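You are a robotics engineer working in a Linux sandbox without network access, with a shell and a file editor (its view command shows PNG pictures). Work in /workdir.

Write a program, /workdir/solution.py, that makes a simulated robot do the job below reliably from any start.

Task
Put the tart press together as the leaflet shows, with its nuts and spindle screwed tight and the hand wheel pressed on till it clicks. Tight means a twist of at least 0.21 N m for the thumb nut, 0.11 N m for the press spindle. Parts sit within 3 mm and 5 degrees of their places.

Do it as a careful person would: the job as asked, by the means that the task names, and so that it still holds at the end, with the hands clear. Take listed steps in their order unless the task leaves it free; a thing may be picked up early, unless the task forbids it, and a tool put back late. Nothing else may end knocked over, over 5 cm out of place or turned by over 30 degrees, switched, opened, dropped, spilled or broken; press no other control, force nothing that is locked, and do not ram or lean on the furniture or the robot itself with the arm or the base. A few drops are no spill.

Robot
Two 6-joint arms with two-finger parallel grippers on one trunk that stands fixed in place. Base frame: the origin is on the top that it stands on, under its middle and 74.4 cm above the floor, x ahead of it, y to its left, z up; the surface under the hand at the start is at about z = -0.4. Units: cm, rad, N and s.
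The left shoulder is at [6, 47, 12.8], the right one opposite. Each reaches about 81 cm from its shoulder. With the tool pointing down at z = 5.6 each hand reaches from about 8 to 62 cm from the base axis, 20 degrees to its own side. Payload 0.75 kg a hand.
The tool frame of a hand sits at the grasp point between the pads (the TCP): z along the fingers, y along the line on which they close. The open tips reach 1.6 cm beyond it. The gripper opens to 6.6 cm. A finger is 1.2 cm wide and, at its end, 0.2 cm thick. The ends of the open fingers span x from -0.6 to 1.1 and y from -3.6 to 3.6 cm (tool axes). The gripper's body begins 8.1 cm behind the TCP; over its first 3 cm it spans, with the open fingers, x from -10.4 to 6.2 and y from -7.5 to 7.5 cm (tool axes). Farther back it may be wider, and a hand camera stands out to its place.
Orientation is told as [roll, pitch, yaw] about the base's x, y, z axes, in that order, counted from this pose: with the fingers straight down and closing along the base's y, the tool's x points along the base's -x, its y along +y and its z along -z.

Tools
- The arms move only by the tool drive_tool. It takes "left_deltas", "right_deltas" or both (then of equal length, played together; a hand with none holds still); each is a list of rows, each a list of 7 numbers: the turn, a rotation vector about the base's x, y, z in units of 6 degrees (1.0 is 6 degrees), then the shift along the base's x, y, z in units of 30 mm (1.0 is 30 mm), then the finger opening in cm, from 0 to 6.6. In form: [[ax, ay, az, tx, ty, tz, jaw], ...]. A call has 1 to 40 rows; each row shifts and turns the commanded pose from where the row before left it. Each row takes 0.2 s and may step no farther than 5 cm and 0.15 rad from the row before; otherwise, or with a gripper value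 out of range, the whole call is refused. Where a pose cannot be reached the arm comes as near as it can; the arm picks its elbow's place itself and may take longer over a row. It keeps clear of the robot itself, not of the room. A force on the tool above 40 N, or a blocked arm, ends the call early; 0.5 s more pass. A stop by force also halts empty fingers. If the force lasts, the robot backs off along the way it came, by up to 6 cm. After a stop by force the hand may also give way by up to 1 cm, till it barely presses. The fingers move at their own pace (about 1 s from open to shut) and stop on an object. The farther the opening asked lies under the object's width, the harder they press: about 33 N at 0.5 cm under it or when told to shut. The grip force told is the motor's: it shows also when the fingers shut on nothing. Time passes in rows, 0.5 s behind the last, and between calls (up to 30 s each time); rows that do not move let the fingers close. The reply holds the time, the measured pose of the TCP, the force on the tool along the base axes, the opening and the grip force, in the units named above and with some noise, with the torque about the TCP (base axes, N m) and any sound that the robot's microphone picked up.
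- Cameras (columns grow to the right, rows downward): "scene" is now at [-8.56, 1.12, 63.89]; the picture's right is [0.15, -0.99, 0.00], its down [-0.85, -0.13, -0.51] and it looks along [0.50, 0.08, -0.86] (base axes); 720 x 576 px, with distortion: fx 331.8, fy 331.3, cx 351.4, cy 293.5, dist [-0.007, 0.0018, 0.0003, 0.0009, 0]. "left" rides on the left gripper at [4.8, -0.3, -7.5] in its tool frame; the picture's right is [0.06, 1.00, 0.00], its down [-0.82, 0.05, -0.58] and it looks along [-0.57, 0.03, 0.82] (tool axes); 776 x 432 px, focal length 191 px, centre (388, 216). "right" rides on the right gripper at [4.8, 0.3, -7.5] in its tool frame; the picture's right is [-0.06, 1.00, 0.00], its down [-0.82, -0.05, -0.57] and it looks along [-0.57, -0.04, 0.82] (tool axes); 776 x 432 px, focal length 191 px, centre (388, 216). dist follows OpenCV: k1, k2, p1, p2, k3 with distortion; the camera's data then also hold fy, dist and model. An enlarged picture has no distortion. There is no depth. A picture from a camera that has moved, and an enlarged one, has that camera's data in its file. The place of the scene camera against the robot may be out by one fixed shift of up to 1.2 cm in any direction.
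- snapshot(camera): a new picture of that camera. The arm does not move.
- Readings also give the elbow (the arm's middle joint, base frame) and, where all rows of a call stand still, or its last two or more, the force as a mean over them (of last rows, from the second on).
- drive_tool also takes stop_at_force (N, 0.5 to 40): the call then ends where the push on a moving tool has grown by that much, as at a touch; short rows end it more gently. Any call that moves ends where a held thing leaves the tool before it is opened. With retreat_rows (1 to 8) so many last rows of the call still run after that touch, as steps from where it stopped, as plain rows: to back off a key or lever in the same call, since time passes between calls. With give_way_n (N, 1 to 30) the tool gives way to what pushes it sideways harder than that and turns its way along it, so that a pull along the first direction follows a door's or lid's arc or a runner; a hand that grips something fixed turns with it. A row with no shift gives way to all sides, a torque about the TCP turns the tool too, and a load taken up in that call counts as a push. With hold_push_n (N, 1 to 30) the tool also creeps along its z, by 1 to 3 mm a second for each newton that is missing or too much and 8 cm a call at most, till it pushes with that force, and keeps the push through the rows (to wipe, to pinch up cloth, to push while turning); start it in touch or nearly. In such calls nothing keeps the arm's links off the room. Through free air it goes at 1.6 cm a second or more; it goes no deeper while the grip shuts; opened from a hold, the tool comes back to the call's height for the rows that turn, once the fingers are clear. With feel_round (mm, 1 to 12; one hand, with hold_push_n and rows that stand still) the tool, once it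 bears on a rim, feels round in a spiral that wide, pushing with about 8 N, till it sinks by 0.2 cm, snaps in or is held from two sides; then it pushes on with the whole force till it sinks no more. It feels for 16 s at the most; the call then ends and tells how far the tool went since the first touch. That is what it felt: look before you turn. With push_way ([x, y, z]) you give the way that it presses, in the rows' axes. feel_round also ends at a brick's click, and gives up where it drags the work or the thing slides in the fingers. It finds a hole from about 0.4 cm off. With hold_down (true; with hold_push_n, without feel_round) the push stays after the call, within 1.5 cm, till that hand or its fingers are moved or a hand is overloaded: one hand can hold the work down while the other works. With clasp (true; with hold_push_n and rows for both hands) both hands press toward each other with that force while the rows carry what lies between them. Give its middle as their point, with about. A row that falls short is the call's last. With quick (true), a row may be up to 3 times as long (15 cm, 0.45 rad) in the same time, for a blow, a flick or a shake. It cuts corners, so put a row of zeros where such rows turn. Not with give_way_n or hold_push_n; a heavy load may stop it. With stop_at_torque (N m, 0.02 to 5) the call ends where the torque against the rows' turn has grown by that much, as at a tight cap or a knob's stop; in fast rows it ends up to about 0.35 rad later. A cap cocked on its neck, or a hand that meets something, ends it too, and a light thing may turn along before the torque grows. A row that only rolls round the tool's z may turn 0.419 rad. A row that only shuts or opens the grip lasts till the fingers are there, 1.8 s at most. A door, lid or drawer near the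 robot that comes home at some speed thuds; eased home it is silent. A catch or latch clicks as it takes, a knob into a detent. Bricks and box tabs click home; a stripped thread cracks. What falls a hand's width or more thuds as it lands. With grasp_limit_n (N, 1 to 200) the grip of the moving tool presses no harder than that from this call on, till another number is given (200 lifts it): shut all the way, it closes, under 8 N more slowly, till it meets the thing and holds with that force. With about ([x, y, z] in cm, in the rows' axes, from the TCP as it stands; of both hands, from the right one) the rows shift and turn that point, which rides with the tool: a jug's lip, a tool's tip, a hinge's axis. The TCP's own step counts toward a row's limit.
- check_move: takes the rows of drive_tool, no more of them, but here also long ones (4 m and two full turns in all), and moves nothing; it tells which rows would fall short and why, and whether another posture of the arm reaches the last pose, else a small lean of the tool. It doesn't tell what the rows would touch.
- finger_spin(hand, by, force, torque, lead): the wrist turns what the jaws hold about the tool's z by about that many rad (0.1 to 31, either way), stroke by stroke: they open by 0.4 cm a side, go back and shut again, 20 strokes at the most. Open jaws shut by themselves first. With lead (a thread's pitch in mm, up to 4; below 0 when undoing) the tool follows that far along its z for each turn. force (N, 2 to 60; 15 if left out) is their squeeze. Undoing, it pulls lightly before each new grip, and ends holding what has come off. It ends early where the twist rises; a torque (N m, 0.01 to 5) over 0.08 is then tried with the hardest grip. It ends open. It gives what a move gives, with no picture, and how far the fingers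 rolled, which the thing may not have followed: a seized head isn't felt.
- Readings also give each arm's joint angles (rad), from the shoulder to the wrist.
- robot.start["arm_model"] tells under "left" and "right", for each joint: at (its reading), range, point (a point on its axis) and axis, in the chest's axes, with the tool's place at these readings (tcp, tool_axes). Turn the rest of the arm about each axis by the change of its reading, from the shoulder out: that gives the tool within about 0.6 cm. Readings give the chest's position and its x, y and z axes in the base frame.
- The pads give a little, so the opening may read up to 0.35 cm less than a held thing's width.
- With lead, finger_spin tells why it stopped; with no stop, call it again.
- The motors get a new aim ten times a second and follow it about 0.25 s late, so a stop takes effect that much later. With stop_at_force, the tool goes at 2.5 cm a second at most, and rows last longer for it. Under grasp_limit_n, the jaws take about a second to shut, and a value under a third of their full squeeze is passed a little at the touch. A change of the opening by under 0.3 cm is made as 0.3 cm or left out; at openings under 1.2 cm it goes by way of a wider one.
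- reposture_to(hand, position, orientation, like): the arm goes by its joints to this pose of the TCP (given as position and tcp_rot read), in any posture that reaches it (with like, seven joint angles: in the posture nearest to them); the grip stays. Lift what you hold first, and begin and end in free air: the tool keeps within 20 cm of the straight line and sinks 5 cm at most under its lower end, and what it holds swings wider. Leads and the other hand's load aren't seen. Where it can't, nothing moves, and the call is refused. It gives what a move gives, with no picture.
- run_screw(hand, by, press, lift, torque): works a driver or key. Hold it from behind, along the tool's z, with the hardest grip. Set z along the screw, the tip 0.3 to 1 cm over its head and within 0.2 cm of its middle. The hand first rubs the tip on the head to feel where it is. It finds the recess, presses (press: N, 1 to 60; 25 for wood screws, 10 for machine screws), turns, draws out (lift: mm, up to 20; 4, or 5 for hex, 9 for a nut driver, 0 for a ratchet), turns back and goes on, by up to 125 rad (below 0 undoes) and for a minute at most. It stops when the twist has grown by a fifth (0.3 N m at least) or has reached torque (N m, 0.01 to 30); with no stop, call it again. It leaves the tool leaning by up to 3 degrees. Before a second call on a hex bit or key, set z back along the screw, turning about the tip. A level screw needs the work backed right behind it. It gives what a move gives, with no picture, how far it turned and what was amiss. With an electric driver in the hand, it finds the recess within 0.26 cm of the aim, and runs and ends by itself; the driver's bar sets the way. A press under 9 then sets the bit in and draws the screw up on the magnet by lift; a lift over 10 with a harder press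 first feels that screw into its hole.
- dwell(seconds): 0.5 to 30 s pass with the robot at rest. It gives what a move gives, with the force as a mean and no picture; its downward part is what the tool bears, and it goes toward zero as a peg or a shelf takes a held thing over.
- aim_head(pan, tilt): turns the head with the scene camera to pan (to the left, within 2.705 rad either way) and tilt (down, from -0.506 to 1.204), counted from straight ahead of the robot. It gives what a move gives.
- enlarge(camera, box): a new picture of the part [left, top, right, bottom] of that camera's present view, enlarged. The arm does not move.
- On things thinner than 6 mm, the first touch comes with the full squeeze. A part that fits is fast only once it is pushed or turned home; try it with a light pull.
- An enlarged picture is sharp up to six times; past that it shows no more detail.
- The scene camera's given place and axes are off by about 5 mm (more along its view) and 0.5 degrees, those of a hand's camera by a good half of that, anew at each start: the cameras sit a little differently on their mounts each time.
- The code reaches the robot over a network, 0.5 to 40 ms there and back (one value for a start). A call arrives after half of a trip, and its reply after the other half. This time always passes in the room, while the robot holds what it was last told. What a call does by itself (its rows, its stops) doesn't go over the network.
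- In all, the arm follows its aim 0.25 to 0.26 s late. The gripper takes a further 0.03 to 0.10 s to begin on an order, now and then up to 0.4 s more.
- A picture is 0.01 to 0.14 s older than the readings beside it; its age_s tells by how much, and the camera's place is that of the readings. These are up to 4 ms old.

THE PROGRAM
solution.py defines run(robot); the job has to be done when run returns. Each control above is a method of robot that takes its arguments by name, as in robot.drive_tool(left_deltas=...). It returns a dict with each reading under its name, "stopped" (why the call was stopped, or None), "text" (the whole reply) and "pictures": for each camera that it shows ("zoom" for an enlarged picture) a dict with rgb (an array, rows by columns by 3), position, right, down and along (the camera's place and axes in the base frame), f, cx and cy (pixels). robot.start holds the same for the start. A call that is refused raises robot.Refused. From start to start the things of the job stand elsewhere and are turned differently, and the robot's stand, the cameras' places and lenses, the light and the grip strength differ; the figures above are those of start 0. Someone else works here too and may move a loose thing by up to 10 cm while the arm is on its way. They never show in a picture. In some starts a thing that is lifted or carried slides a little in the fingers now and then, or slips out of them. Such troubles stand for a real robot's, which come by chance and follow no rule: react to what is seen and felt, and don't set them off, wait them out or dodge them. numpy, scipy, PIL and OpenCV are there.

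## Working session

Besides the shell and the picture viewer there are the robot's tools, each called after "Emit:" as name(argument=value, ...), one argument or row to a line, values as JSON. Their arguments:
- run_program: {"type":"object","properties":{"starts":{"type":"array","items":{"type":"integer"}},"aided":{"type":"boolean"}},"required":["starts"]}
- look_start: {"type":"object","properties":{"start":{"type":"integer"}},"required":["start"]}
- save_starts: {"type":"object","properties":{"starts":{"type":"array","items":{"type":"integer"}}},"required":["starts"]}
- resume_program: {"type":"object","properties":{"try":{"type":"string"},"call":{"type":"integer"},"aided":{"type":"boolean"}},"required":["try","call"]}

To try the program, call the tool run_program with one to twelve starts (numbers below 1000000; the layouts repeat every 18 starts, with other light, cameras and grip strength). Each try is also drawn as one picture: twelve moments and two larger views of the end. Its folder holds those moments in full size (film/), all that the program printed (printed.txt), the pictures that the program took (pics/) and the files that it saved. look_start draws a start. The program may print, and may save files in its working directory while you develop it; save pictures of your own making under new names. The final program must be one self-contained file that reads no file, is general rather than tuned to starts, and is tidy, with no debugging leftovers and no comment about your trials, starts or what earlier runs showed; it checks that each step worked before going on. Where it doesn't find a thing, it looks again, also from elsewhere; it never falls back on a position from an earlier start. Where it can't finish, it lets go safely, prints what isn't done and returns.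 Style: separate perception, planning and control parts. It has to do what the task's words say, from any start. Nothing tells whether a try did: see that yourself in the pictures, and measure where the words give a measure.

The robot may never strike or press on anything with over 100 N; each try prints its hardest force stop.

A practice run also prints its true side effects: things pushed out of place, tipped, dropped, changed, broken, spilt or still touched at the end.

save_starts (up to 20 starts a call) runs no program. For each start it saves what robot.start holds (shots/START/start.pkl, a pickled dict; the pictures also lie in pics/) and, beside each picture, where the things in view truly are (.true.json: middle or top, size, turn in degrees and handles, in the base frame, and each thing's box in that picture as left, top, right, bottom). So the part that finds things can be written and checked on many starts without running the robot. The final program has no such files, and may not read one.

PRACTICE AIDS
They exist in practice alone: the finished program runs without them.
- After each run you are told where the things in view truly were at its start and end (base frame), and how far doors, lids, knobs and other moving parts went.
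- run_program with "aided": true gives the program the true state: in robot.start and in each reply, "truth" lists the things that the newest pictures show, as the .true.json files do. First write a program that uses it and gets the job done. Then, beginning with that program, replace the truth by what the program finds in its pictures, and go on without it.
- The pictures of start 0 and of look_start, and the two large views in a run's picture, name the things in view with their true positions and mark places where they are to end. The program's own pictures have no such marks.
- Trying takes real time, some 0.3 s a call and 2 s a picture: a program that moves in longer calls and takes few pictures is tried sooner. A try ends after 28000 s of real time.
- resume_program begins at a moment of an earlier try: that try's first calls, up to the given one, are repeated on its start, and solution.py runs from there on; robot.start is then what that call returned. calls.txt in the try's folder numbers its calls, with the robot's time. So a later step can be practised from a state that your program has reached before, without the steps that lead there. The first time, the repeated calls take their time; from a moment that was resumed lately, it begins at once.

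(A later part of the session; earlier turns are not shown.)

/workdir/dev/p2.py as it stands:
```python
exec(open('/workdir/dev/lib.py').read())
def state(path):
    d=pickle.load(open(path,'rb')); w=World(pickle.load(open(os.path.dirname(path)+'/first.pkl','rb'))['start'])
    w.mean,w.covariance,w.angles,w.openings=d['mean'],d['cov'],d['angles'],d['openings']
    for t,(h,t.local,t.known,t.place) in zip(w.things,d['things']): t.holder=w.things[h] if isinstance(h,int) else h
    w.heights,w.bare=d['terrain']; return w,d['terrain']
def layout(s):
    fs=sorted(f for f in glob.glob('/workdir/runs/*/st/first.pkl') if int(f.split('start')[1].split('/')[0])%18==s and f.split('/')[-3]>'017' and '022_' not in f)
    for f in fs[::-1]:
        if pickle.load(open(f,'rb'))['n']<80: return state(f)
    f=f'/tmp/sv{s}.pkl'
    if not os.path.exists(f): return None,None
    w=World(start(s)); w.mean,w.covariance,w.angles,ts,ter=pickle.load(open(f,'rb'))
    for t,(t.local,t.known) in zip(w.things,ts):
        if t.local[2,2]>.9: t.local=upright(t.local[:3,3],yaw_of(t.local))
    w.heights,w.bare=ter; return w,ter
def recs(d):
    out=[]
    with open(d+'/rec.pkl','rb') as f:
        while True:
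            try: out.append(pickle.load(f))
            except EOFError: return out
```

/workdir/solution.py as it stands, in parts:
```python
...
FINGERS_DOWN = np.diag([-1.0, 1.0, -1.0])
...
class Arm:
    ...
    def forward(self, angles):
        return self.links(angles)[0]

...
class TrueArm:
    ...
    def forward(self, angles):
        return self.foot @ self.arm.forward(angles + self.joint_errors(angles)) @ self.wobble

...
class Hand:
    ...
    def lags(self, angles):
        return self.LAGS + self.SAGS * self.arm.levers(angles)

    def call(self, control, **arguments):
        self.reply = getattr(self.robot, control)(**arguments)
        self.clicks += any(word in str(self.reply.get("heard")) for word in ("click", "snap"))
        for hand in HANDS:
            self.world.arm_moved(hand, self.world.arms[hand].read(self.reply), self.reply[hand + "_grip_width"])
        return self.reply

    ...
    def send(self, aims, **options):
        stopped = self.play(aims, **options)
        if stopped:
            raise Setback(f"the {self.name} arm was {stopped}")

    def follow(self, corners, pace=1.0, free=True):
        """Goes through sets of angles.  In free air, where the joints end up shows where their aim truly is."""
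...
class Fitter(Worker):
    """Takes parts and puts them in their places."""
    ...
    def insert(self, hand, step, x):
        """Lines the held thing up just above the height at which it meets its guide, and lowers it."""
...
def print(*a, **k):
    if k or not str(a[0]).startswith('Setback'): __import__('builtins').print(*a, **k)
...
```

View /tmp/m.png

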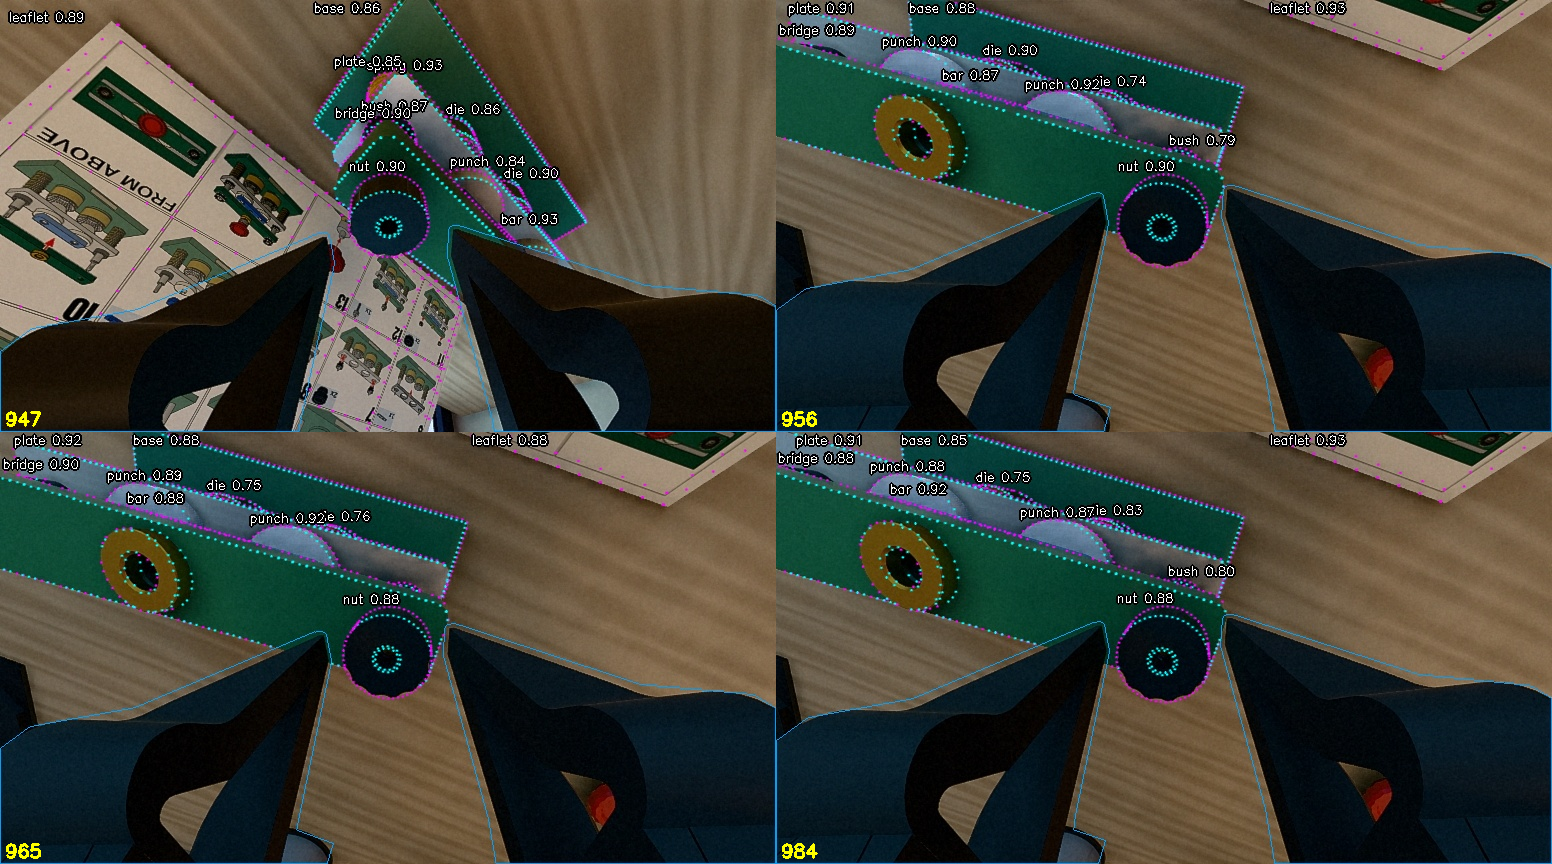

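```bash
cd /workdir; cat src/d_arm.py; ls dev; grep -l reposture dev/* runs/*/calls.txt 2>/dev/null | head
```

```text
def about_y(angle):
    c, s = np.cos(angle), np.sin(angle)
    return np.array([[c, 0, s], [0, 1, 0], [-s, 0, c]])


def about_z(angle):
    c, s = np.cos(angle), np.sin(angle)
    return np.array([[c, -s, 0], [s, c, 0], [0, 0, 1]])


class Arm:
    """The kinematics of one arm.  Both arms count their six angles the same way."""

    def __init__(self, start, hand):
        self.hand, model = hand, start["arm_model"][hand]
        points = np.array(model["point"]) + start["chest position"]
        self.shoulder = points[1]
        upper, fore = points[3] - points[1], points[5] - points[3]
        self.upper, self.fore = np.linalg.norm(upper), np.linalg.norm(fore)
        self.tool = np.linalg.norm(np.array(model["tcp"]) - model["point"][5])
        self.kink = model["at"][3] - angle_between(upper, fore)
        self.limits = np.array(model["range"])[[0, 1, 3, 4, 5, 6]]

    def links(self, angles):
        """The tool's pose, and a point on each joint's axis with that axis."""
        waist = about_z(angles[0])
        forearm = waist @ about_y(angles[1] + angles[2]) @ about_z(angles[3])
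        tool = forearm @ about_y(angles[4]) @ about_z(angles[5])
        elbow = self.shoulder + self.upper * waist @ about_y(angles[1] + self.kink)[:, 2]
        wrist = elbow + self.fore * forearm[:, 2]
        points = np.array([self.shoulder, self.shoulder, elbow, wrist, wrist, wrist])
        axes = np.array([UP, waist[:, 1], waist[:, 1], forearm[:, 2], forearm[:, 1], tool[:, 2]])
        return pose(wrist + self.tool * tool[:, 2], tool), points, axes

    def forward(self, angles):
        return self.links(angles)[0]

    def jacobian(self, angles):
        tool, points, axes = self.links(angles)
        return np.vstack([np.cross(axes, tool[:3, 3] - points).T, axes.T])

    def levers(self, angles):
        """For each joint, a measure of the lever that gravity has on it."""
        tool, points, axes = self.links(angles)
        return (np.cross(UP, carried(tool, (0, 0, -10)) - points) * axes).sum(1) / (1, 40, 30, 10, 10, 1)

    def solve(self, tool):
        """The angles for a pose of the tool, elbow up and wrist bent; None beyond reach."""
        wrist = tool[:3, 3] - self.tool * tool[:3, 2] - self.shoulder
        cosine = (wrist @ wrist - self.upper ** 2 - self.fore ** 2) / (2 * self.upper * self.fore)
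        if abs(cosine) >= 1:
            return None
        bend, waist = np.arccos(cosine), np.arctan2(wrist[1], wrist[0])
        lean = (np.arctan2(np.hypot(wrist[0], wrist[1]), wrist[2])
                - np.arctan2(self.fore * np.sin(bend), self.upper + self.fore * cosine))
        rest = (about_z(waist) @ about_y(lean + bend)).T @ tool[:3, :3]
        return np.array([waist, lean - self.kink, bend + self.kink, np.arctan2(rest[1, 2], rest[0, 2]),
                         np.arccos(np.clip(rest[2, 2], -1, 1)), np.arctan2(rest[2, 1], -rest[2, 0])])

    def read(self, reply):
        """The angles that agree best with the rounded readings of both the joints and the tool."""
        angles = np.delete(reply[self.hand + "_joint angles"], 2) * ((-1, 1, 1, -1, 1, -1) if self.hand == "left" else 1)
        told, tool = read_tool(reply, self.hand), self.forward(angles)
        weights = np.array([0.08, 0.08, 0.08, 0.8, 0.8, 0.8])
        miss = np.r_[(told - tool)[:3, 3], rotation_vector(told[:3, :3] @ tool[:3, :3].T)] * weights
        slopes = self.jacobian(angles) * weights[:, None]
        return angles + np.linalg.solve(slopes.T @ slopes + np.eye(6), miss @ slopes)


class TrueArm:
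    """An arm whose foot, joints and tool are off by known errors.  Angles are those that the motors tell."""

    def __init__(self, arm, foot, joint_errors, wobble):
        self.arm, self.foot, self.joint_errors, self.wobble = arm, foot, joint_errors, wobble
        self.shoulder = carried(foot, arm.shoulder)

    def forward(self, angles):
        return self.foot @ self.arm.forward(angles + self.joint_errors(angles)) @ self.wobble

    def joints(self, angles):
        return carried(self.foot, self.arm.links(angles + self.joint_errors(angles))[1])

    def solve(self, tool):
        true = self.arm.solve(inverse(self.foot) @ tool @ inverse(self.wobble))
        return None if true is None else true - self.joint_errors(true - self.joint_errors(true))


def read_tool(reply, hand):
    """The tool's pose as the motors tell it."""
    return pose(reply[hand + "_position"], Rotation.from_euler("xyz", reply[hand + "_tcp_rot"]).as_matrix() @ FINGERS_DOWN)


base0.py
cal0.py
cal1.py
cal2.py
cal3.py
cal4.py
carve.py
debug.py
dry.py
dry2.py
e1.py
e2.py
e3.py
e4.py
e5.py
e6.py
ed.py
fing.pkl
fing.py
fing2.py
fr.py
fr2.py
fr3.py
geo.py
hand0.pkl
hand1.pkl
hand2.pkl
ih.py
jd.py
kin1.py
kin2.py
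lib.py
ng.py
p1.py
p2.py
plot.py
r1.py
r2.py
r3.py
r4.py
r5.py
ra.py
rr.py
sa.py
sa2.py
sa3.py
sa4.py
sa5.py
sa6.py
sa7.py
sc.py
scene0.pkl
scene1.pkl
scene2.pkl
stock.py
t1.py
t2.py
t3.py
t4.py
t5.py
t6.py
t7.py
t8.py
t9.py
tm.py
tw.py
x1.py
x1a.py
x2.py
x3.py
x4.py
x5.py
x_drop.py
x_only.py
x_strip.py
xh.py
```

```bash
cd /workdir && python dev/sc.py 039 | cut -c1-170; cat > dev/x_rep.py <<'P'

np.set_printoptions(suppress=True, linewidth=200, precision=2)
def run(robot):
    f = Fitter(robot); h = f.hands['right']; out = open('log.txt', 'w')
    def show(tag):
        t = h.arm.forward(h.angles)
        print(tag, h.reply['time_s'], t[:3, 3], 'lag', np.round((h.aim - h.angles) * 1e3, 1), 'F', np.round(h.reply['right_ft_force']), file=out, flush=True)
    def rep(q):
        T = h.arm.forward(q)
        r = h.call('reposture_to', hand='right', position=list(map(float, T[:3, 3])), orientation=list(map(float, Rotation.from_matrix(T[:3, :3] @ FINGERS_DOWN.T).as_euler('xyz'))), like=list(map(float, np.insert(q, 2, 0))))
        h.aim = np.array(q); return r
    def roll(a, step=0.39):
        h.send(np.linspace(h.aim, np.r_[h.aim[:5], a], 2 + int(abs(a - h.aim[5]) / step))[1:], most_turn=0.41)
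    h.jaw = 4.2
    for q in (np.array([0.3, 0.67, 0.72, 0.03, 1.55, 0]), np.array([0.4, 0.6, 0.9, 0.03, 1.45, 0])):
        print('kink', h.arm.kink, 'band', h.lags(q) * 1e3, file=out)
        h.follow([q]); show('follow')
        r = rep(q + h.lags(q).mean(0)); print(r['text'][:300], file=out); show('rep')
        h.send([h.aim] * 2); show('hold')
        for a in (-2.6, 2.6) * 4: roll(a); show('roll')
        for a in (-2.6, 2.6) * 2: roll(a, 0.14); show('slow')
        for a in (0, -2.6, 2.6, -2.6, 2.6, 0):
            try: rep(np.r_[h.aim[:5], a]); show('rep roll')
            except robot.Refused as e: print('refused', e, file=out)
        for d in [-1] * 6 + [1] * 10 + [-1] * 4:
            h.send([h.aim + (0, 0.005 * d, 0, 0, 0, 0)] * 2); show('q2')
P
cat src/*.py dev/x_rep.py > solution.py
```

```text
start42 nutr r57 le12/12 q0.72/0.68 n2 st0 BAD
start43 nutl r53 le3/3 q0.73/0.72 n9 st24 | nutl r47 le0/1 q1.14/1.14 n9 st16 | spil r50 le1/1 q0.91/0.91 n9 st20
start44 nutl r47 le0/1 q1.21/1.21 n9 st24 | nutl r57 le11/12 q0.72/0.71 n2 st6 BAD | spil r52 le0/1 q0.83/0.83 n9 st19
start47 nutr r51 le0/2 q0.90/0.85 n5 st19 BAD | nutl r49 le0/3 q1.05/1.04 n10 st32 F | spil r56 le10/11 q0.68/0.68 n4 st12 BAD
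start49 nutl r48 le0/2 q1.13/1.13 n9 st14 | nutl r38 le0/2 q1.65/1.65 n9 st23 | spil r42 le0/2 q1.41/1.41 n9 st20
start50 nutl r51 le0/0 q0.90/0.89 n9 st23 | nutl r37 le0/1 q1.69/1.69 n9 st18 | spil r43 le0/1 q1.35/1.35 n9 st12
start51 nutr r51 le0/0 q0.89/0.88 n8 st32 BAD | nutl r40 le0/1 q1.56/1.56 n9 st21 | spil r49 le0/1 q1.04/1.04 n9 st30
start53 nutl r53 le0/5 q0.76/0.75 n7 st25 BAD | nutl r39 le1/2 q1.59/1.59 n9 st6 | spil r46 le0/0 q1.23/1.23 n9 st5
```

Emit:
run_program(
  starts=[42,43],
)

```text
start 42: the program ran to its end; ended at 205 s after 82 calls; force stops 0; side effects: none; picture: runs/040_start42/film.png
truly, at the start (base frame, cm): tart press base middle [39.7, 8.2, 7.9], turned -85.0 degrees; centring peg middle [12.7, 37.1, 0.4], turned -79.0 degrees; cup die middle [26.9, 10.7, 0.8], turned 93.0 degrees; fluted tart tin middle [12.1, -14.2, 0.6], turned 25.0 degrees; pillar spring middle [27.9, -2.3, 3.0], turned 173.0 degrees; guide bush middle [7.5, 4.4, 0.6], turned -98.0 degrees; shell punch middle [33.1, -15.4, 2.3], turned -84.0 degrees; centring peg middle [32.8, 26.1, 0.4], turned 6.0 degrees; cup die middle [40.5, -24.7, 0.8], turned 64.0 degrees; fluted tart tin middle [56.5, -26.3, 0.6], turned 172.0 degrees; pillar spring middle [40.7, -12.1, 3.0], turned 16.0 degrees; guide bush middle [17.1, 1.2, 0.6], turned 132.0 degrees; shell punch middle [15.7, -31.6, 2.3], turned -108.0 degrees; punch plate middle [26.2, 36.6, 0.1], turned -92.0 degrees; pressure bar middle [51.9, 31.8, 0.1], turned 164.0 degrees; press bridge middle [48.0, 52.6, 0.7], turned -7.0 degrees
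truly, at the end (base frame, cm): tart press base middle [39.7, 8.2, 7.9], turned -85.0 degrees; centring peg middle [12.7, 37.1, 0.4], turned -79.0 degrees; cup die middle [26.9, 10.7, 0.8], turned 93.0 degrees; fluted tart tin middle [12.1, -14.2, 0.6], turned 25.0 degrees; pillar spring middle [27.9, -2.3, 3.0], turned 173.0 degrees; guide bush middle [7.5, 4.4, 0.6], turned -98.0 degrees; shell punch middle [33.1, -15.4, 2.3], turned -84.0 degrees; centring peg middle [32.8, 26.1, 0.4], turned 6.0 degrees; cup die middle [40.5, -24.7, 0.8], turned 64.0 degrees; fluted tart tin middle [56.5, -26.3, 0.6], turned 172.0 degrees; pillar spring middle [40.7, -12.1, 3.0], turned 16.0 degrees; guide bush middle [17.1, 1.2, 0.6], turned 132.0 degrees; shell punch middle [15.7, -31.6, 2.3], turned -108.0 degrees; punch plate middle [26.2, 36.6, 0.1], turned -92.0 degrees; pressure bar middle [51.9, 31.8, 0.1], turned 164.0 degrees; press bridge middle [48.0, 52.6, 0.7], turned -7.0 degrees

start 43: the program ran to its end; ended at 203 s after 82 calls; force stops 0; side effects: none; picture: runs/040_start43/film.png
truly, at the start (base frame, cm): tart press base middle [39.8, 10.7, 8.2], turned 62.0 degrees; centring peg middle [0.5, 17.1, 0.8], turned -41.0 degrees; cup die middle [36.1, -24.0, 1.2], turned -165.0 degrees; fluted tart tin middle [36.7, -13.8, 0.9], turned -38.0 degrees; pillar spring middle [48.8, -15.3, 3.4], turned 4.0 degrees; guide bush middle [24.7, -21.2, 1.0], turned -136.0 degrees; shell punch middle [60.3, -17.5, 2.6], turned -118.0 degrees; centring peg middle [44.5, -10.8, 0.8], turned -119.0 degrees; cup die middle [16.7, -30.7, 1.2], turned -116.0 degrees; fluted tart tin middle [18.9, -7.6, 0.9], turned 131.0 degrees; pillar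 spring middle [36.2, -33.8, 3.4], turned -57.0 degrees; guide bush middle [46.0, -23.2, 1.0], turned 13.0 degrees; shell punch middle [28.0, -29.8, 2.6], turned 105.0 degrees; punch plate middle [22.1, 36.5, 0.5], turned -83.0 degrees; pressure bar middle [18.6, 13.9, 0.5], turned 129.0 degrees; press bridge middle [30.0, 42.3, 1.1], turned -75.0 degrees
truly, at the end (base frame, cm): tart press base middle [39.8, 10.7, 8.2], turned 62.0 degrees; centring peg middle [0.5, 17.1, 0.8], turned -41.0 degrees; cup die middle [36.1, -24.0, 1.2], turned -165.0 degrees; fluted tart tin middle [36.7, -13.8, 0.9], turned -38.0 degrees; pillar spring middle [48.8, -15.3, 3.4], turned 4.0 degrees; guide bush middle [24.7, -21.2, 1.0], turned -136.0 degrees; shell punch middle [60.3, -17.5, 2.6], turned -118.0 degrees; centring peg middle [44.5, -10.8, 0.8], turned -119.0 degrees; cup die middle [16.7, -30.7, 1.2], turned -116.0 degrees; fluted tart tin middle [18.9, -7.6, 0.9], turned 131.0 degrees; pillar spring middle [36.2, -33.8, 3.4], turned -57.0 degrees; guide bush middle [46.0, -23.2, 1.0], turned 13.0 degrees; shell punch middle [28.0, -29.8, 2.6], turned 105.0 degrees; punch plate middle [22.1, 36.5, 0.5], turned -83.0 degrees; pressure bar middle [18.6, 13.9, 0.5], turned 129.0 degrees; press bridge middle [30.0, 42.3, 1.1], turned -75.0 degrees
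```

```bash
cd /workdir && cut -c1-130 runs/040_start42/log.txt; grep -v q2 runs/040_start43/log.txt | cut -c1-130 | head -32
```

```text
kink 0.1959659141229717 band [[ -2.   -49.37 -11.5   -1.08  -6.8   -2.  ]
 [  2.    -6.82   2.5    1.72   1.2    2.  ]]
follow 3.1 [ 60.27 -29.66  18.35] lag [ -2.   -6.8 -11.5   1.7  -6.8  -2. ] F [-20.  -5.  -7.]
time_s: 3.8
left_position: [33.83, 10.45, 21.86]
left_tcp_rot: [0.014, 0.011, -0.002]
left_ft_force: [-5.8, 7.4, -5.4]
left_wrist_torque: [-0.18, -0.26, 0.04]
left_grip_width: 6.59
left_grip_force: 0.1
left_joint angles: [0.92, 0.374, 0.0, 1.089, 0.0, 1.698, 0.918]
left_elbow: [16.01, 33.91, 38.58]

rep 3.8 [ 60.16 -29.67  18.29] lag [ -0.2 -33.8   0.2   2.1  -4.5   1.4] F [16.  6.  6.]
hold 4.8 [ 60.16 -29.66  18.26] lag [ -0.2 -33.9  -0.5   2.1  -4.2   1.3] F [18.  5.  7.]
roll 6.7 [ 60.08 -29.61  17.88] lag [ -1.5 -34.  -12.4   2.    1.7 -10.5] F [-5. -2. -6.]
roll 10.2 [ 60.11 -29.66  17.87] lag [ -0.7 -34.  -12.8   2.9   2.5   4.4] F [21.  6.  6.]
roll 13.6 [ 60.1  -29.61  17.86] lag [ -0.7 -34.4 -12.5  -0.1   2.8  -6.9] F [-1.  0. -4.]
roll 16.9 [ 60.14 -29.59  18.08] lag [ -0.4 -33.9  -6.4  -1.    0.5  14.6] F [18.  5.  5.]
roll 20.3 [ 60.17 -29.67  17.85] lag [  0.1 -33.6 -14.4   1.7   6.4 -10.1] F [19.  5.  5.]
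roll 23.8 [ 60.14 -29.62  18.41] lag [ -0.9 -34.    4.7   1.9  -8.1   2.3] F [13.  3.  4.]
roll 27.1 [ 60.11 -29.56  18.49] lag [ -0.9 -33.5   6.3  -1.4  -9.8 -10.2] F [9. 2. 3.]
roll 30.5 [ 60.21 -29.58  18.21] lag [ -0.2 -34.1  -2.2  -1.    0.8  12.5] F [10.  3.  2.]
slow 38.6 [ 60.15 -29.67  18.29] lag [ -0.1 -33.5  -0.3   2.1  -4.5  -5.2] F [8. 2. 2.]
slow 46.8 [ 60.13 -29.6   18.23] lag [ -0.6 -33.6  -2.1  -0.1  -3.1   4.5] F [-11.  -3.  -8.]
slow 54.9 [ 60.13 -29.61  18.27] lag [ -1.9 -33.6  -0.6   3.9  -4.6  -5.1] F [ 1. -1. -1.]
slow 63.0 [ 60.15 -29.64  18.15] lag [ -0.7 -34.3  -3.3   2.2  -2.1   7.5] F [20.  6.  6.]
rep roll 65.7 [ 60.15 -29.61  17.89] lag [ -0.3 -34.  -12.5  -0.2   4.9  -3.5] F [20.  6.  7.]
rep roll 68.3 [ 60.11 -29.68  18.15] lag [ -0.2 -33.4  -4.6   1.8  -3.6  -5.9] F [-4. -0. -4.]
rep roll 72.8 [ 60.17 -29.6   18.  ] lag [ -0.4 -33.9  -9.2  -0.1   3.8   7.7] F [17.  5.  5.]
rep roll 77.3 [ 60.11 -29.6   18.08] lag [ -0.4 -33.1  -8.   -1.1   0.3  -3. ] F [19.  6.  6.]
rep roll 81.9 [ 60.12 -29.65  17.88] lag [ -0.6 -33.6 -13.2   2.1   3.8   5.8] F [20.  6.  6.]
rep roll 84.5 [ 60.14 -29.65  18.23] lag [ -0.1 -34.   -1.3   1.1  -4.2  -5.5] F [ 3.  2. -0.]
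q2 85.4 [ 60.14 -29.65  18.23] lag [  0.1 -39.   -1.3   0.4  -4.2  -0.5] F [17.  5.  5.]
q2 86.4 [ 60.1  -29.65  18.42] lag [ -0.1 -44.1   5.4   0.3 -11.3  -0.7] F [-5. -2. -7.]
q2 87.3 [ 60.12 -29.65  18.13] lag [  0.7 -47.4  -7.5  -1.7  -0.3  -0.2] F [27.  8.  6.]
q2 88.2 [ 60.03 -29.68  18.18] lag [  0.7 -50.2  -9.3  -1.7  -3.2  -0.2] F [ 5.  2. -5.]
q2 89.2 [ 60.04 -29.72  18.68] lag [  0.7 -46.1 -10.1   0.5  -0.2   0.2] F [26.  8.  8.]
q2 90.1 [ 60.02 -29.74  18.95] lag [  1.  -44.5 -13.7   0.2   3.5  -0.1] F [26.  9.  7.]
q2 91.1 [ 59.93 -29.78  19.08] lag [  1.1 -37.6 -12.3   0.5  -2.5  -0.1] F [-3. -1. -6.]
q2 92.0 [ 60.   -29.74  19.03] lag [  1.  -32.7 -14.3   0.2   2.9  -0.1] F [21.  5.  7.]
q2 92.9 [ 59.96 -29.74  18.9 ] lag [  0.8 -28.3 -17.2   0.1   3.3   0.2] F [-6. -2. -6.]
q2 93.9 [ 60.   -29.73  18.91] lag [  0.8 -23.2 -17.2   0.1   5.5   0.3] F [12.  4.  5.]
q2 94.8 [ 59.93 -29.75  19.08] lag [  0.8 -17.3 -12.9   0.1  -1.1   0.2] F [-13.  -4.  -6.]
q2 95.7 [ 59.96 -29.74  18.89] lag [  0.7 -12.8 -18.4   0.1   4.    0.2] F [12.  4.  6.]
q2 96.7 [ 59.92 -29.74  18.93] lag [  0.9  -7.6 -17.3  -0.8   1.6   0.3] F [-18.  -6.  -8.]
q2 97.6 [ 59.93 -29.71  18.98] lag [  0.5  -2.7 -15.7  -0.9   1.1   0.1] F [-14.  -4.  -4.]
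q2 98.5 [ 59.98 -29.78  18.92] lag [  0.8   1.3 -15.7   2.1   2.1  -0.2] F [-10.  -3.  -1.]
q2 99.5 [ 60.04 -29.7   18.4 ] lag [  0.6  -5.9 -10.1   0.1  -1.4   0.1] F [-22.  -6.  -7.]
q2 100.4 [ 60.03 -29.74  18.67] lag [  1.1 -12.2   1.3   0.2 -11.1   0.2] F [-22.  -7.  -9.]
q2 101.3 [ 60.11 -29.68  18.52] lag [  0.8 -17.5  -4.1  -0.6  -2.4  -0.2] F [9. 3. 5.]
q2 102.3 [ 60.06 -29.7   18.69] lag [  0.8 -22.2   1.5  -0.7  -9.2  -0.3] F [-17.  -4.  -7.]
q2 103.2 [ 60.1  -29.67  18.73] lag [  0.5 -27.4   2.8  -0.3  -7.5  -0.4] F [ 0.  1. -0.]
kink 0.1959659141229717 band [[ -2.   -48.4  -11.5   -1.07  -6.76  -2.  ]
 [  2.    -6.52   2.5    1.73   1.24   2.  ]]
follow 105.0 [ 57.05 -24.78  16.54] lag [  1.9 -51.2   4.1  -1.   -6.3  -2.1] F [22. 10.  5.]
time_s: 105.7
left_position: [33.84, 10.44, 21.87]
left_tcp_rot: [0.014, 0.011, -0.002]
left_ft_force: [-6.2, 6.9, -5.2]
left_wrist_torque: [-0.18, -0.22, -0.01]
left_grip_width: 6.59
left_grip_force: 0.0
left_joint angles: [0.92, 0.374, 0.0, 1.089, 0.0, 1.698, 0.918]
left_elbow: [16.01, 33.91, 38.5
rep 105.7 [ 57.03 -24.73  16.53] lag [ -0.4 -33.2  -1.3  -1.7  -1.7  -0.2] F [14.  5.  4.]
hold 106.6 [ 57.05 -24.78  16.52] lag [ -0.2 -33.3  -1.3   0.4  -1.7  -0.2] F [9. 5. 1.]
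roll 108.6 [ 56.97 -24.81  16.27] lag [ -0.2 -32.7 -10.2   0.2   2.  -11.8] F [8. 4. 1.]
roll 111.9 [ 56.96 -24.73  16.3 ] lag [ -0.4 -32.3 -10.3  -3.    3.5  13.2] F [16.  7.  4.]
roll 115.4 [ 56.96 -24.8   16.29] lag [ -0.4 -33.   -9.1   0.2   0.9  -5.3] F [8. 3. 1.]
roll 118.7 [ 56.96 -24.75  16.45] lag [ -0.2 -32.5  -4.9  -2.7  -2.   14.1] F [-8. -3. -6.]
roll 122.0 [ 57.05 -24.78  16.66] lag [ -0.2 -32.7   2.1   0.4  -4.6  -8.4] F [12.  5.  4.]
roll 125.4 [ 57.03 -24.75  16.36] lag [ -0.3 -32.5  -8.1  -0.9   4.3  13.9] F [16.  8.  5.]
roll 128.7 [ 56.97 -24.8   16.56] lag [ -0.7 -32.3  -1.4   1.4  -5.4  -8.1] F [ 1.  0. -1.]
roll 132.1 [ 56.99 -24.8   16.17] lag [ -0.3 -33.1 -12.9   0.6   5.5   7. ] F [15.  6.  4.]
slow 140.3 [ 57.07 -24.76  16.67] lag [ -1.1 -33.4   3.6   2.5  -4.8  -5.4] F [9. 3. 3.]
slow 148.5 [ 57.   -24.8   16.44] lag [ -0.6 -32.7  -4.7   1.6  -1.4   5.9] F [ 4.  2. -1.]
slow 156.7 [ 56.99 -24.8   16.19] lag [ -0.3 -32.8 -12.8   0.4   5.3  -0.8] F [10.  5.  1.]
slow 164.8 [ 56.96 -24.83  16.38] lag [ -0.1 -33.   -5.8   0.6  -3.1   5.8] F [-7. -2. -6.]
rep roll 167.4 [ 57.01 -24.83  16.48] lag [  0.3 -32.8  -3.2   0.5  -2.7  -0.4] F [11.  4.  3.]
rep roll 170.1 [ 57.02 -24.84  16.43] lag [ -0.6 -32.6  -5.4   4.   -0.4  -1.8] F [ 5.  2. -1.]
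rep roll 174.6 [ 56.96 -24.79  16.36] lag [ -0.2 -32.7  -7.2  -1.1  -0.8   4.1] F [ 5.  2. -1.]
rep roll 179.1 [ 56.94 -24.88  16.3 ] lag [  0.1 -32.9  -8.5   2.1  -2.1  -2.9] F [ 2.  1. -2.]
rep roll 183.6 [ 56.95 -24.83  16.34] lag [ -0.1 -33.2  -6.8   0.6  -2.2   7.8] F [-7. -3. -6.]
rep roll 186.3 [ 57.   -24.82  16.45] lag [ -0.4 -32.4  -4.9   1.9  -1.4  -6. ] F [11.  4.  3.]
q2 187.2 [ 56.96 -24.84  16.44] lag [ -0.4 -37.3  -5.2   2.   -3.2  -5.3] F [ 5.  2. -2.]
q2 188.1 [ 56.95 -24.8   16.44] lag [ -0.5 -42.4  -5.1   0.5  -3.1   0.9] F [18.  8.  3.]
q2 189.1 [ 56.96 -24.8   16.44] lag [ -0.5 -47.3  -5.2   0.2  -2.8   1.7] F [14.  6.  1.]
q2 190.0 [ 56.95 -24.81  16.59] lag [ -0.3 -52.8   0.7   0.2  -8.5   1.7] F [ 0. -1. -7.]
q2 190.9 [ 56.96 -24.85  16.98] lag [ -0.3 -49.5  -1.8   2.2  -5.    1.6] F [22.  8.  4.]
q2 192.0 [ 56.91 -24.83  17.11] lag [ -1.1 -52.2  -1.5   2.3  -6.6   2.1] F [14.  7.  0.]
q2 192.9 [ 56.8  -24.75  17.1 ] lag [ -1.3 -40.6 -13.8  -2.7   2.    1.6] F [23. 10.  5.]
q2 193.8 [ 56.83 -24.86  17.2 ] lag [  0.8 -35.3 -10.7  -3.   -1.8   2.6] F [8. 4. 0.]
q2 194.8 [ 56.89 -24.94  17.19] lag [  1.2 -30.9 -10.1   0.4  -1.1   2.2] F [ 1.  1. -3.]
q2 195.7 [ 56.87 -24.89  17.19] lag [  0.8 -26.  -10.1  -1.1  -1.1   2.1] F [-0.  0. -1.]
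q2 196.7 [ 56.93 -24.9   17.35] lag [  1.2 -20.8  -5.5   0.   -2.4   2.2] F [-13.  -6.  -7.]
q2 197.6 [ 56.99 -24.88  17.34] lag [  1.1 -15.9  -6.    0.    1.2   2.2] F [7. 2. 6.]
q2 198.5 [ 56.95 -24.9   17.16] lag [  1.  -10.5 -12.3   0.4   4.8   2.2] F [-2. -1.  1.]
q2 199.5 [ 56.95 -24.89  17.16] lag [  0.9  -5.6 -12.2   0.3   4.8   2.1] F [4. 2. 5.]
q2 200.4 [ 56.92 -24.94  17.03] lag [  0.9  -2.9 -11.9   2.    1.4   2.8] F [-11.  -4.  -1.]
q2 201.3 [ 56.94 -24.86  16.72] lag [  0.8  -4.1 -10.9  -0.6   1.9   2.1] F [-12.  -5.  -3.]
q2 202.3 [ 56.94 -24.84  16.85] lag [  0.5 -10.1  -4.7  -0.7  -3.3   2. ] F [-18.  -7.  -6.]
q2 203.2 [ 57.   -24.92  16.91] lag [  2.8 -16.8   0.1  -2.6  -6.6   2.1] F [-17.  -7.  -6.]
q2 204.2 [ 57.04 -24.9   16.92] lag [  2.8 -21.3  -0.8  -2.6  -3.9   2.1] F [6. 3. 3.]
q2 205.1 [ 56.99 -24.92  16.91] lag [  2.8 -26.1  -1.1  -2.6  -6.1   2.1] F [-7. -4. -5.]
kink 0.19580537839570633 band [[ -2.   -49.37 -11.5   -1.08  -6.8   -2.  ]
 [  2.    -6.82   2.5    1.72   1.2    2.  ]]
follow 3.0 [ 60.01 -29.46  18.31] lag [ -2.   -6.8 -11.5   1.7  -6.8  -2. ] F [-27.  -8. -10.]
time_s: 3.7
left_position: [31.92, 15.38, 22.35]
left_tcp_rot: [0.01, 0.009, 0.0]
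left_ft_force: [-3.2, 3.1, -3.2]
left_wrist_torque: [-0.08, -0.17, -0.01]
left_grip_width: 6.61
left_grip_force: 0.1
left_joint angles: [0.883, 0.178, 0.0, 1.358, 0.0, 1.62, 0.881]
left_elbow: [13.09, 38.32, 41.31]
rig
rep 3.7 [ 60.   -29.62  19.16] lag [ -2.  -20.6   5.4   4.  -12.3  -4.8] F [-25.  -7. -10.]
hold 4.6 [ 60.06 -29.55  19.08] lag [ -1.6 -21.2   3.6   0.3  -7.3  -3.4] F [13.  4.  7.]
roll 6.5 [ 60.03 -29.6   18.93] lag [ -1.6 -20.9  -1.8   2.4  -5.5 -12.4] F [-19.  -6.  -9.]
roll 9.8 [ 60.1  -29.63  18.64] lag [ -0.1 -22.4  -8.7   0.3   1.6  13.1] F [7. 3. 3.]
roll 13.2 [ 60.1  -29.63  18.92] lag [ -0.5 -21.4  -1.3   1.6  -3.4 -10.3] F [6. 1. 2.]
roll 16.5 [ 60.08 -29.64  18.84] lag [  0.2 -22.3  -2.3  -0.4  -3.8  13.1] F [7. 2. 4.]
roll 19.8 [ 60.13 -29.69  18.93] lag [ -0.1 -21.6  -0.8   3.9  -3.3 -10.5] F [14.  4.  6.]
roll 23.1 [ 60.04 -29.64  18.96] lag [ -0.3 -20.9  -0.8   0.7  -6.4   9.6] F [-20.  -6.  -9.]
roll 26.4 [ 60.14 -29.63  18.53] lag [ -0.4 -22.6 -12.2   2.1   6.   -6.3] F [18.  6.  8.]
roll 29.8 [ 60.13 -29.56  18.71] lag [ -0.6 -22.   -7.6  -1.1   3.4   5.9] F [7. 2. 3.]
slow 38.0 [ 60.09 -29.66  18.53] lag [ -0.2 -21.  -14.8   2.2   5.7  -7.8] F [-19.  -6.  -9.]
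slow 46.3 [ 60.04 -29.6   18.72] lag [ -0.4 -21.4  -7.8  -0.8  -1.1   4.3] F [-10.  -3.  -4.]
slow 54.4 [ 60.07 -29.62  18.56] lag [ -0.8 -21.3 -13.1   1.6   3.7  -3.1] F [-18.  -5.  -9.]
slow 62.5 [ 60.05 -29.59  18.97] lag [ -0.4 -20.8  -0.7  -1.2  -5.1   7.8] F [-20.  -7.  -9.]
rep roll 65.1 [ 60.02 -29.6   18.85] lag [ -0.3 -21.2  -3.7  -1.2  -4.8  -3.6] F [5. 2. 3.]
rep roll 67.7 [ 60.08 -29.63  18.74] lag [ -0.6 -21.1  -7.8   1.9   0.5  -3.1] F [-16.  -5.  -8.]
rep roll 72.2 [ 60.05 -29.61  18.77] lag [ -0.6 -21.6  -5.6   0.4  -2.5   5. ] F [ 1. -0.  1.]
rep roll 76.8 [ 60.06 -29.58  18.76] lag [ -0.5 -21.7  -6.   -1.2  -1.1  -3.4] F [5. 2. 2.]
rep roll 81.2 [ 60.14 -29.57  18.75] lag [ -0.5 -21.5  -7.3  -0.6   4.    2.5] F [4. 1. 1.]
```

```bash
cd /workdir && cat dev/x_only.py dev/ed.py dev/sc.py dev/tw.py dev/x_drop.py | cut -c1-240; echo; awk -F'|' '$1>=320 && $1<=480' runs/039_start37/log.txt | grep -v "  look\|  desc\|no room\|STEP rec" | cut -c1-190 | head -50
```

```text
# experiment: only take some parts to a stopover
def only(self):
    w=self.world
    near=lambda t:min(flat_distance(w.pose(t)[:3,3],a.shoulder) for a in w.arms.values())
    for t in sorted([t for t in w.known() if t.kind in GRIPS and (near(t)<17.6 or flat_distance(w.pose(t)[:3,3],(0,0))<9.5)],key=near):
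        step=STAND_UP if t.kind=='spindle' else next(s for s in STEPS if s.kind==t.kind); w.mishaps.clear(); save(self,t.kind)
        for _ in range(3):
            try:
                if self.in_doubt: self.take_stock(step,0)
                if t.holder not in HANDS: self.take(t,Planner(w,t).first_grasp(w.pose(t),self.goal(step,step.places[0])))
                self.put_down(self.hands[t.holder],Planner(w,t).any_stop()); break
            except Setback:
                w.mishaps.append(self.last_goal)
                with contextlib.suppress(Setback): self.recover(step)
Fitter.assemble=only
def sub(path, a, b):
    path = path if '/' in path else __import__('glob').glob('/workdir/src/' + path + '_*.py')[0]
    s = open(path).read(); assert s.count(a) == 1, (path, a, s.count(a)); open(path, 'w').write(s.replace(a, b))
def between(path, a, b, new):
    """replace from the start of a up to (not including) b"""
    path = path if '/' in path else __import__('glob').glob('/workdir/src/' + path + '_*.py')[0]
    s = open(path).read(); assert s.count(a) == 1, (path, a, s.count(a)); i = s.index(a); j = s.index(b, i + 1) if b else len(s)
    open(path, 'w').write(s[:i] + new + s[j:])
# screwing statistics: python dev/sc.py RUNGLOB
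exec(open('/workdir/dev/p2.py').read())
import re
for d in sorted(sum([glob.glob('/workdir/runs/'+a+'*') for a in sys.argv[1:]],[])):
    if not os.path.exists(d+'/rec.pkl'): continue
    L=open(d+'/log.txt').read().split('\n'); R={r['n']:r for r in recs(d)}; a=None; o=[]
    for l in L:
        m=re.match(r'(\d+)\|\d+ put (nut|spindle) on base',l)
        if m: a=int(m[1]); k=m[2]; st=0; looks=0; fl=0
        if a and 'steady' in l: st+=int(l.split()[-1])
        if a and 'look' in l: looks+=1
        if a and 'tighten False' in l: fl+=1
        if a and ('tighten True' in l or 'SETBACK' in l):
            b=int(l.split('|')[0]); rs=[R[n] for n in range(a+7,b+1) if n in R]; a=None
            if not rs: continue
            le=[np.degrees(angle_between(-r['tool'][:3,2],UP)) for r in rs]; q3=[r['q'][2] for r in rs]
            sh=np.array([6,47 if rs[0]['hand']=='left' else -47])
            o.append(f"{k[:3]}{rs[0]['hand'][0]} r{np.linalg.norm(rs[0]['tool'][:2,3]-sh):.0f} le{le[0]:.0f}/{le[-1]:.0f} q{q3[0]:.2f}/{min(q3):.2f} n{looks-1} st{st}"+' F'*fl+(' BAD' if 'SETB' in l else ''))
    if o: print(d.split('/')[-1][4:],' | '.join(o))
exec(open('/workdir/dev/p2.py').read())
import re
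for d in sorted(sum([glob.glob('/workdir/runs/'+a+'*') for a in sys.argv[1:]],[])):
    L=open(d+'/log.txt').read().split('\n'); R={r['n']:r for r in recs(d)}; a=None
    for l in L:
        m=re.match(r'(\d+)\|\d+ put (nut|spindle) on base',l)
        if m: a=int(m[1]); k=m[2]
        if a and ('tighten True' in l or 'SETBACK' in l):
            b=int(l.split('|')[0]); rs=[R[n] for n in range(a+7,b+1) if n in R]; a=None; h=rs[0]['hand']
            st=[(r['r'][h+'_grip_force'],r['r'][h+'_wrist_torque'][2],r['q'][5]) for p,r in zip(rs,rs[1:]) if r['aim'][5]-p['aim'][5]>0.008 and r['r'][h+'_grip_force']>2]
            li=[s for s in st if s[0]<22]; ha=[s for s in st if s[0]>22]
            print(d[-2:],k[:3],f"q{rs[0]['q'][2]:.1f} F{np.mean([s[0] for s in li]):.1f}",*[int(round(s[1]*100)) for s in li[-11:]],'|',len(ha),*[int(round(s[1]*100)) for s in ha[-5:]])
# practice only: lets go of some parts a few cm over the table, to exercise the recovery
_take = Fitter.take
def take(s, thing, choice):
    if 'dice' not in DBG: DBG['dice'] = np.random.default_rng(int(abs(s.robot.start['left_position'][0]) * 1000))
    table = thing.holder is None
    _take(s, thing, choice); d = DBG['dice']; h = s.hands[choice.hand]
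    if table and d.random() < 0.12:
        s.glide(h, raised(h.tool, d.uniform(0, 4))); log('DROPTEST', thing.kind, told(s.world.pose(thing)))
        h.send(np.linspace(h.aim, h.aim + np.r_[0, 0, 0, d.uniform(-.15, .15), d.uniform(-.1, .1), 0], 3))
        h.set_jaw(min(h.opening + 0.6, 6.6)); s.glide(h, raised(h.tool, 2.5)); h.set_jaw(0.0)
        raise Setback('dropped on purpose')
Fitter.take = take

322|429   took 2.83 12.6
325|432 DROPTEST spring [355.2 -410.4 34.4 -1.5 1.7 0.4]
329|437 SETBACK dropped on purpose
330|439 FORGET spring [363.4 -433.2 67.7 -3.2 6.9 3.3]
339|448 detect scene missing ['spring'] new
339|448 detect scene missing ['spring'] new
342|455 detect left missing ['spring'] new
345|459 detect left missing ['spring'] new
348|462 detect left missing ['spring'] new
352|470 detect right missing ['spring'] new
355|473 detect right missing ['spring'] new
355|473 take spring right cost 2.2 [156.7 -344.0 71.5 6.3 10.2 -121.7] [0.9 -0.7 2.7 -0.0 0.9 -0.2]
365|485   took 2.77 13.0
400|524 SETBACK the spring doesn't go home
418|547 put spring None [80.2 -142.8 -0.0 0.0 -0.1 28.8]
418|547 take spring right cost 2.2 [81.2 -138.7 70.5 -2.6 -11.6 -102.5] [1.5 0.2 1.9 -0.0 1.2 0.1]
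427|557   took 2.83 12.5
455|593 put spring on base [-96.4 -0.7 21.4 0.3 -0.4 68.8]
456|595 STEP spring 9.7
456|595 SETBACK no spring is to be seen
464|602 detect scene missing [] new spring[37.0 -45.4]0.60
464|602 detect scene missing [] new
464|602 FORGET spring [369.9 -453.9 13.8 15.5 -74.4 -164.5]
464|602 SETBACK the spring offers no grasp
470|602 detect scene missing [] new spring[38.7 -51.9]0.67
470|602 detect scene missing [] new
470|602 FORGET spring [387.1 -518.8 13.8 -16.0 73.8 16.0]
470|602 SETBACK the spring offers no grasp
476|602 detect scene missing [] new spring[38.7 -51.9]0.69
476|602 detect scene missing [] new
476|602 FORGET spring [386.9 -518.7 13.8 -16.2 73.5 16.2]
476|602 SETBACK the spring offers no grasp
```

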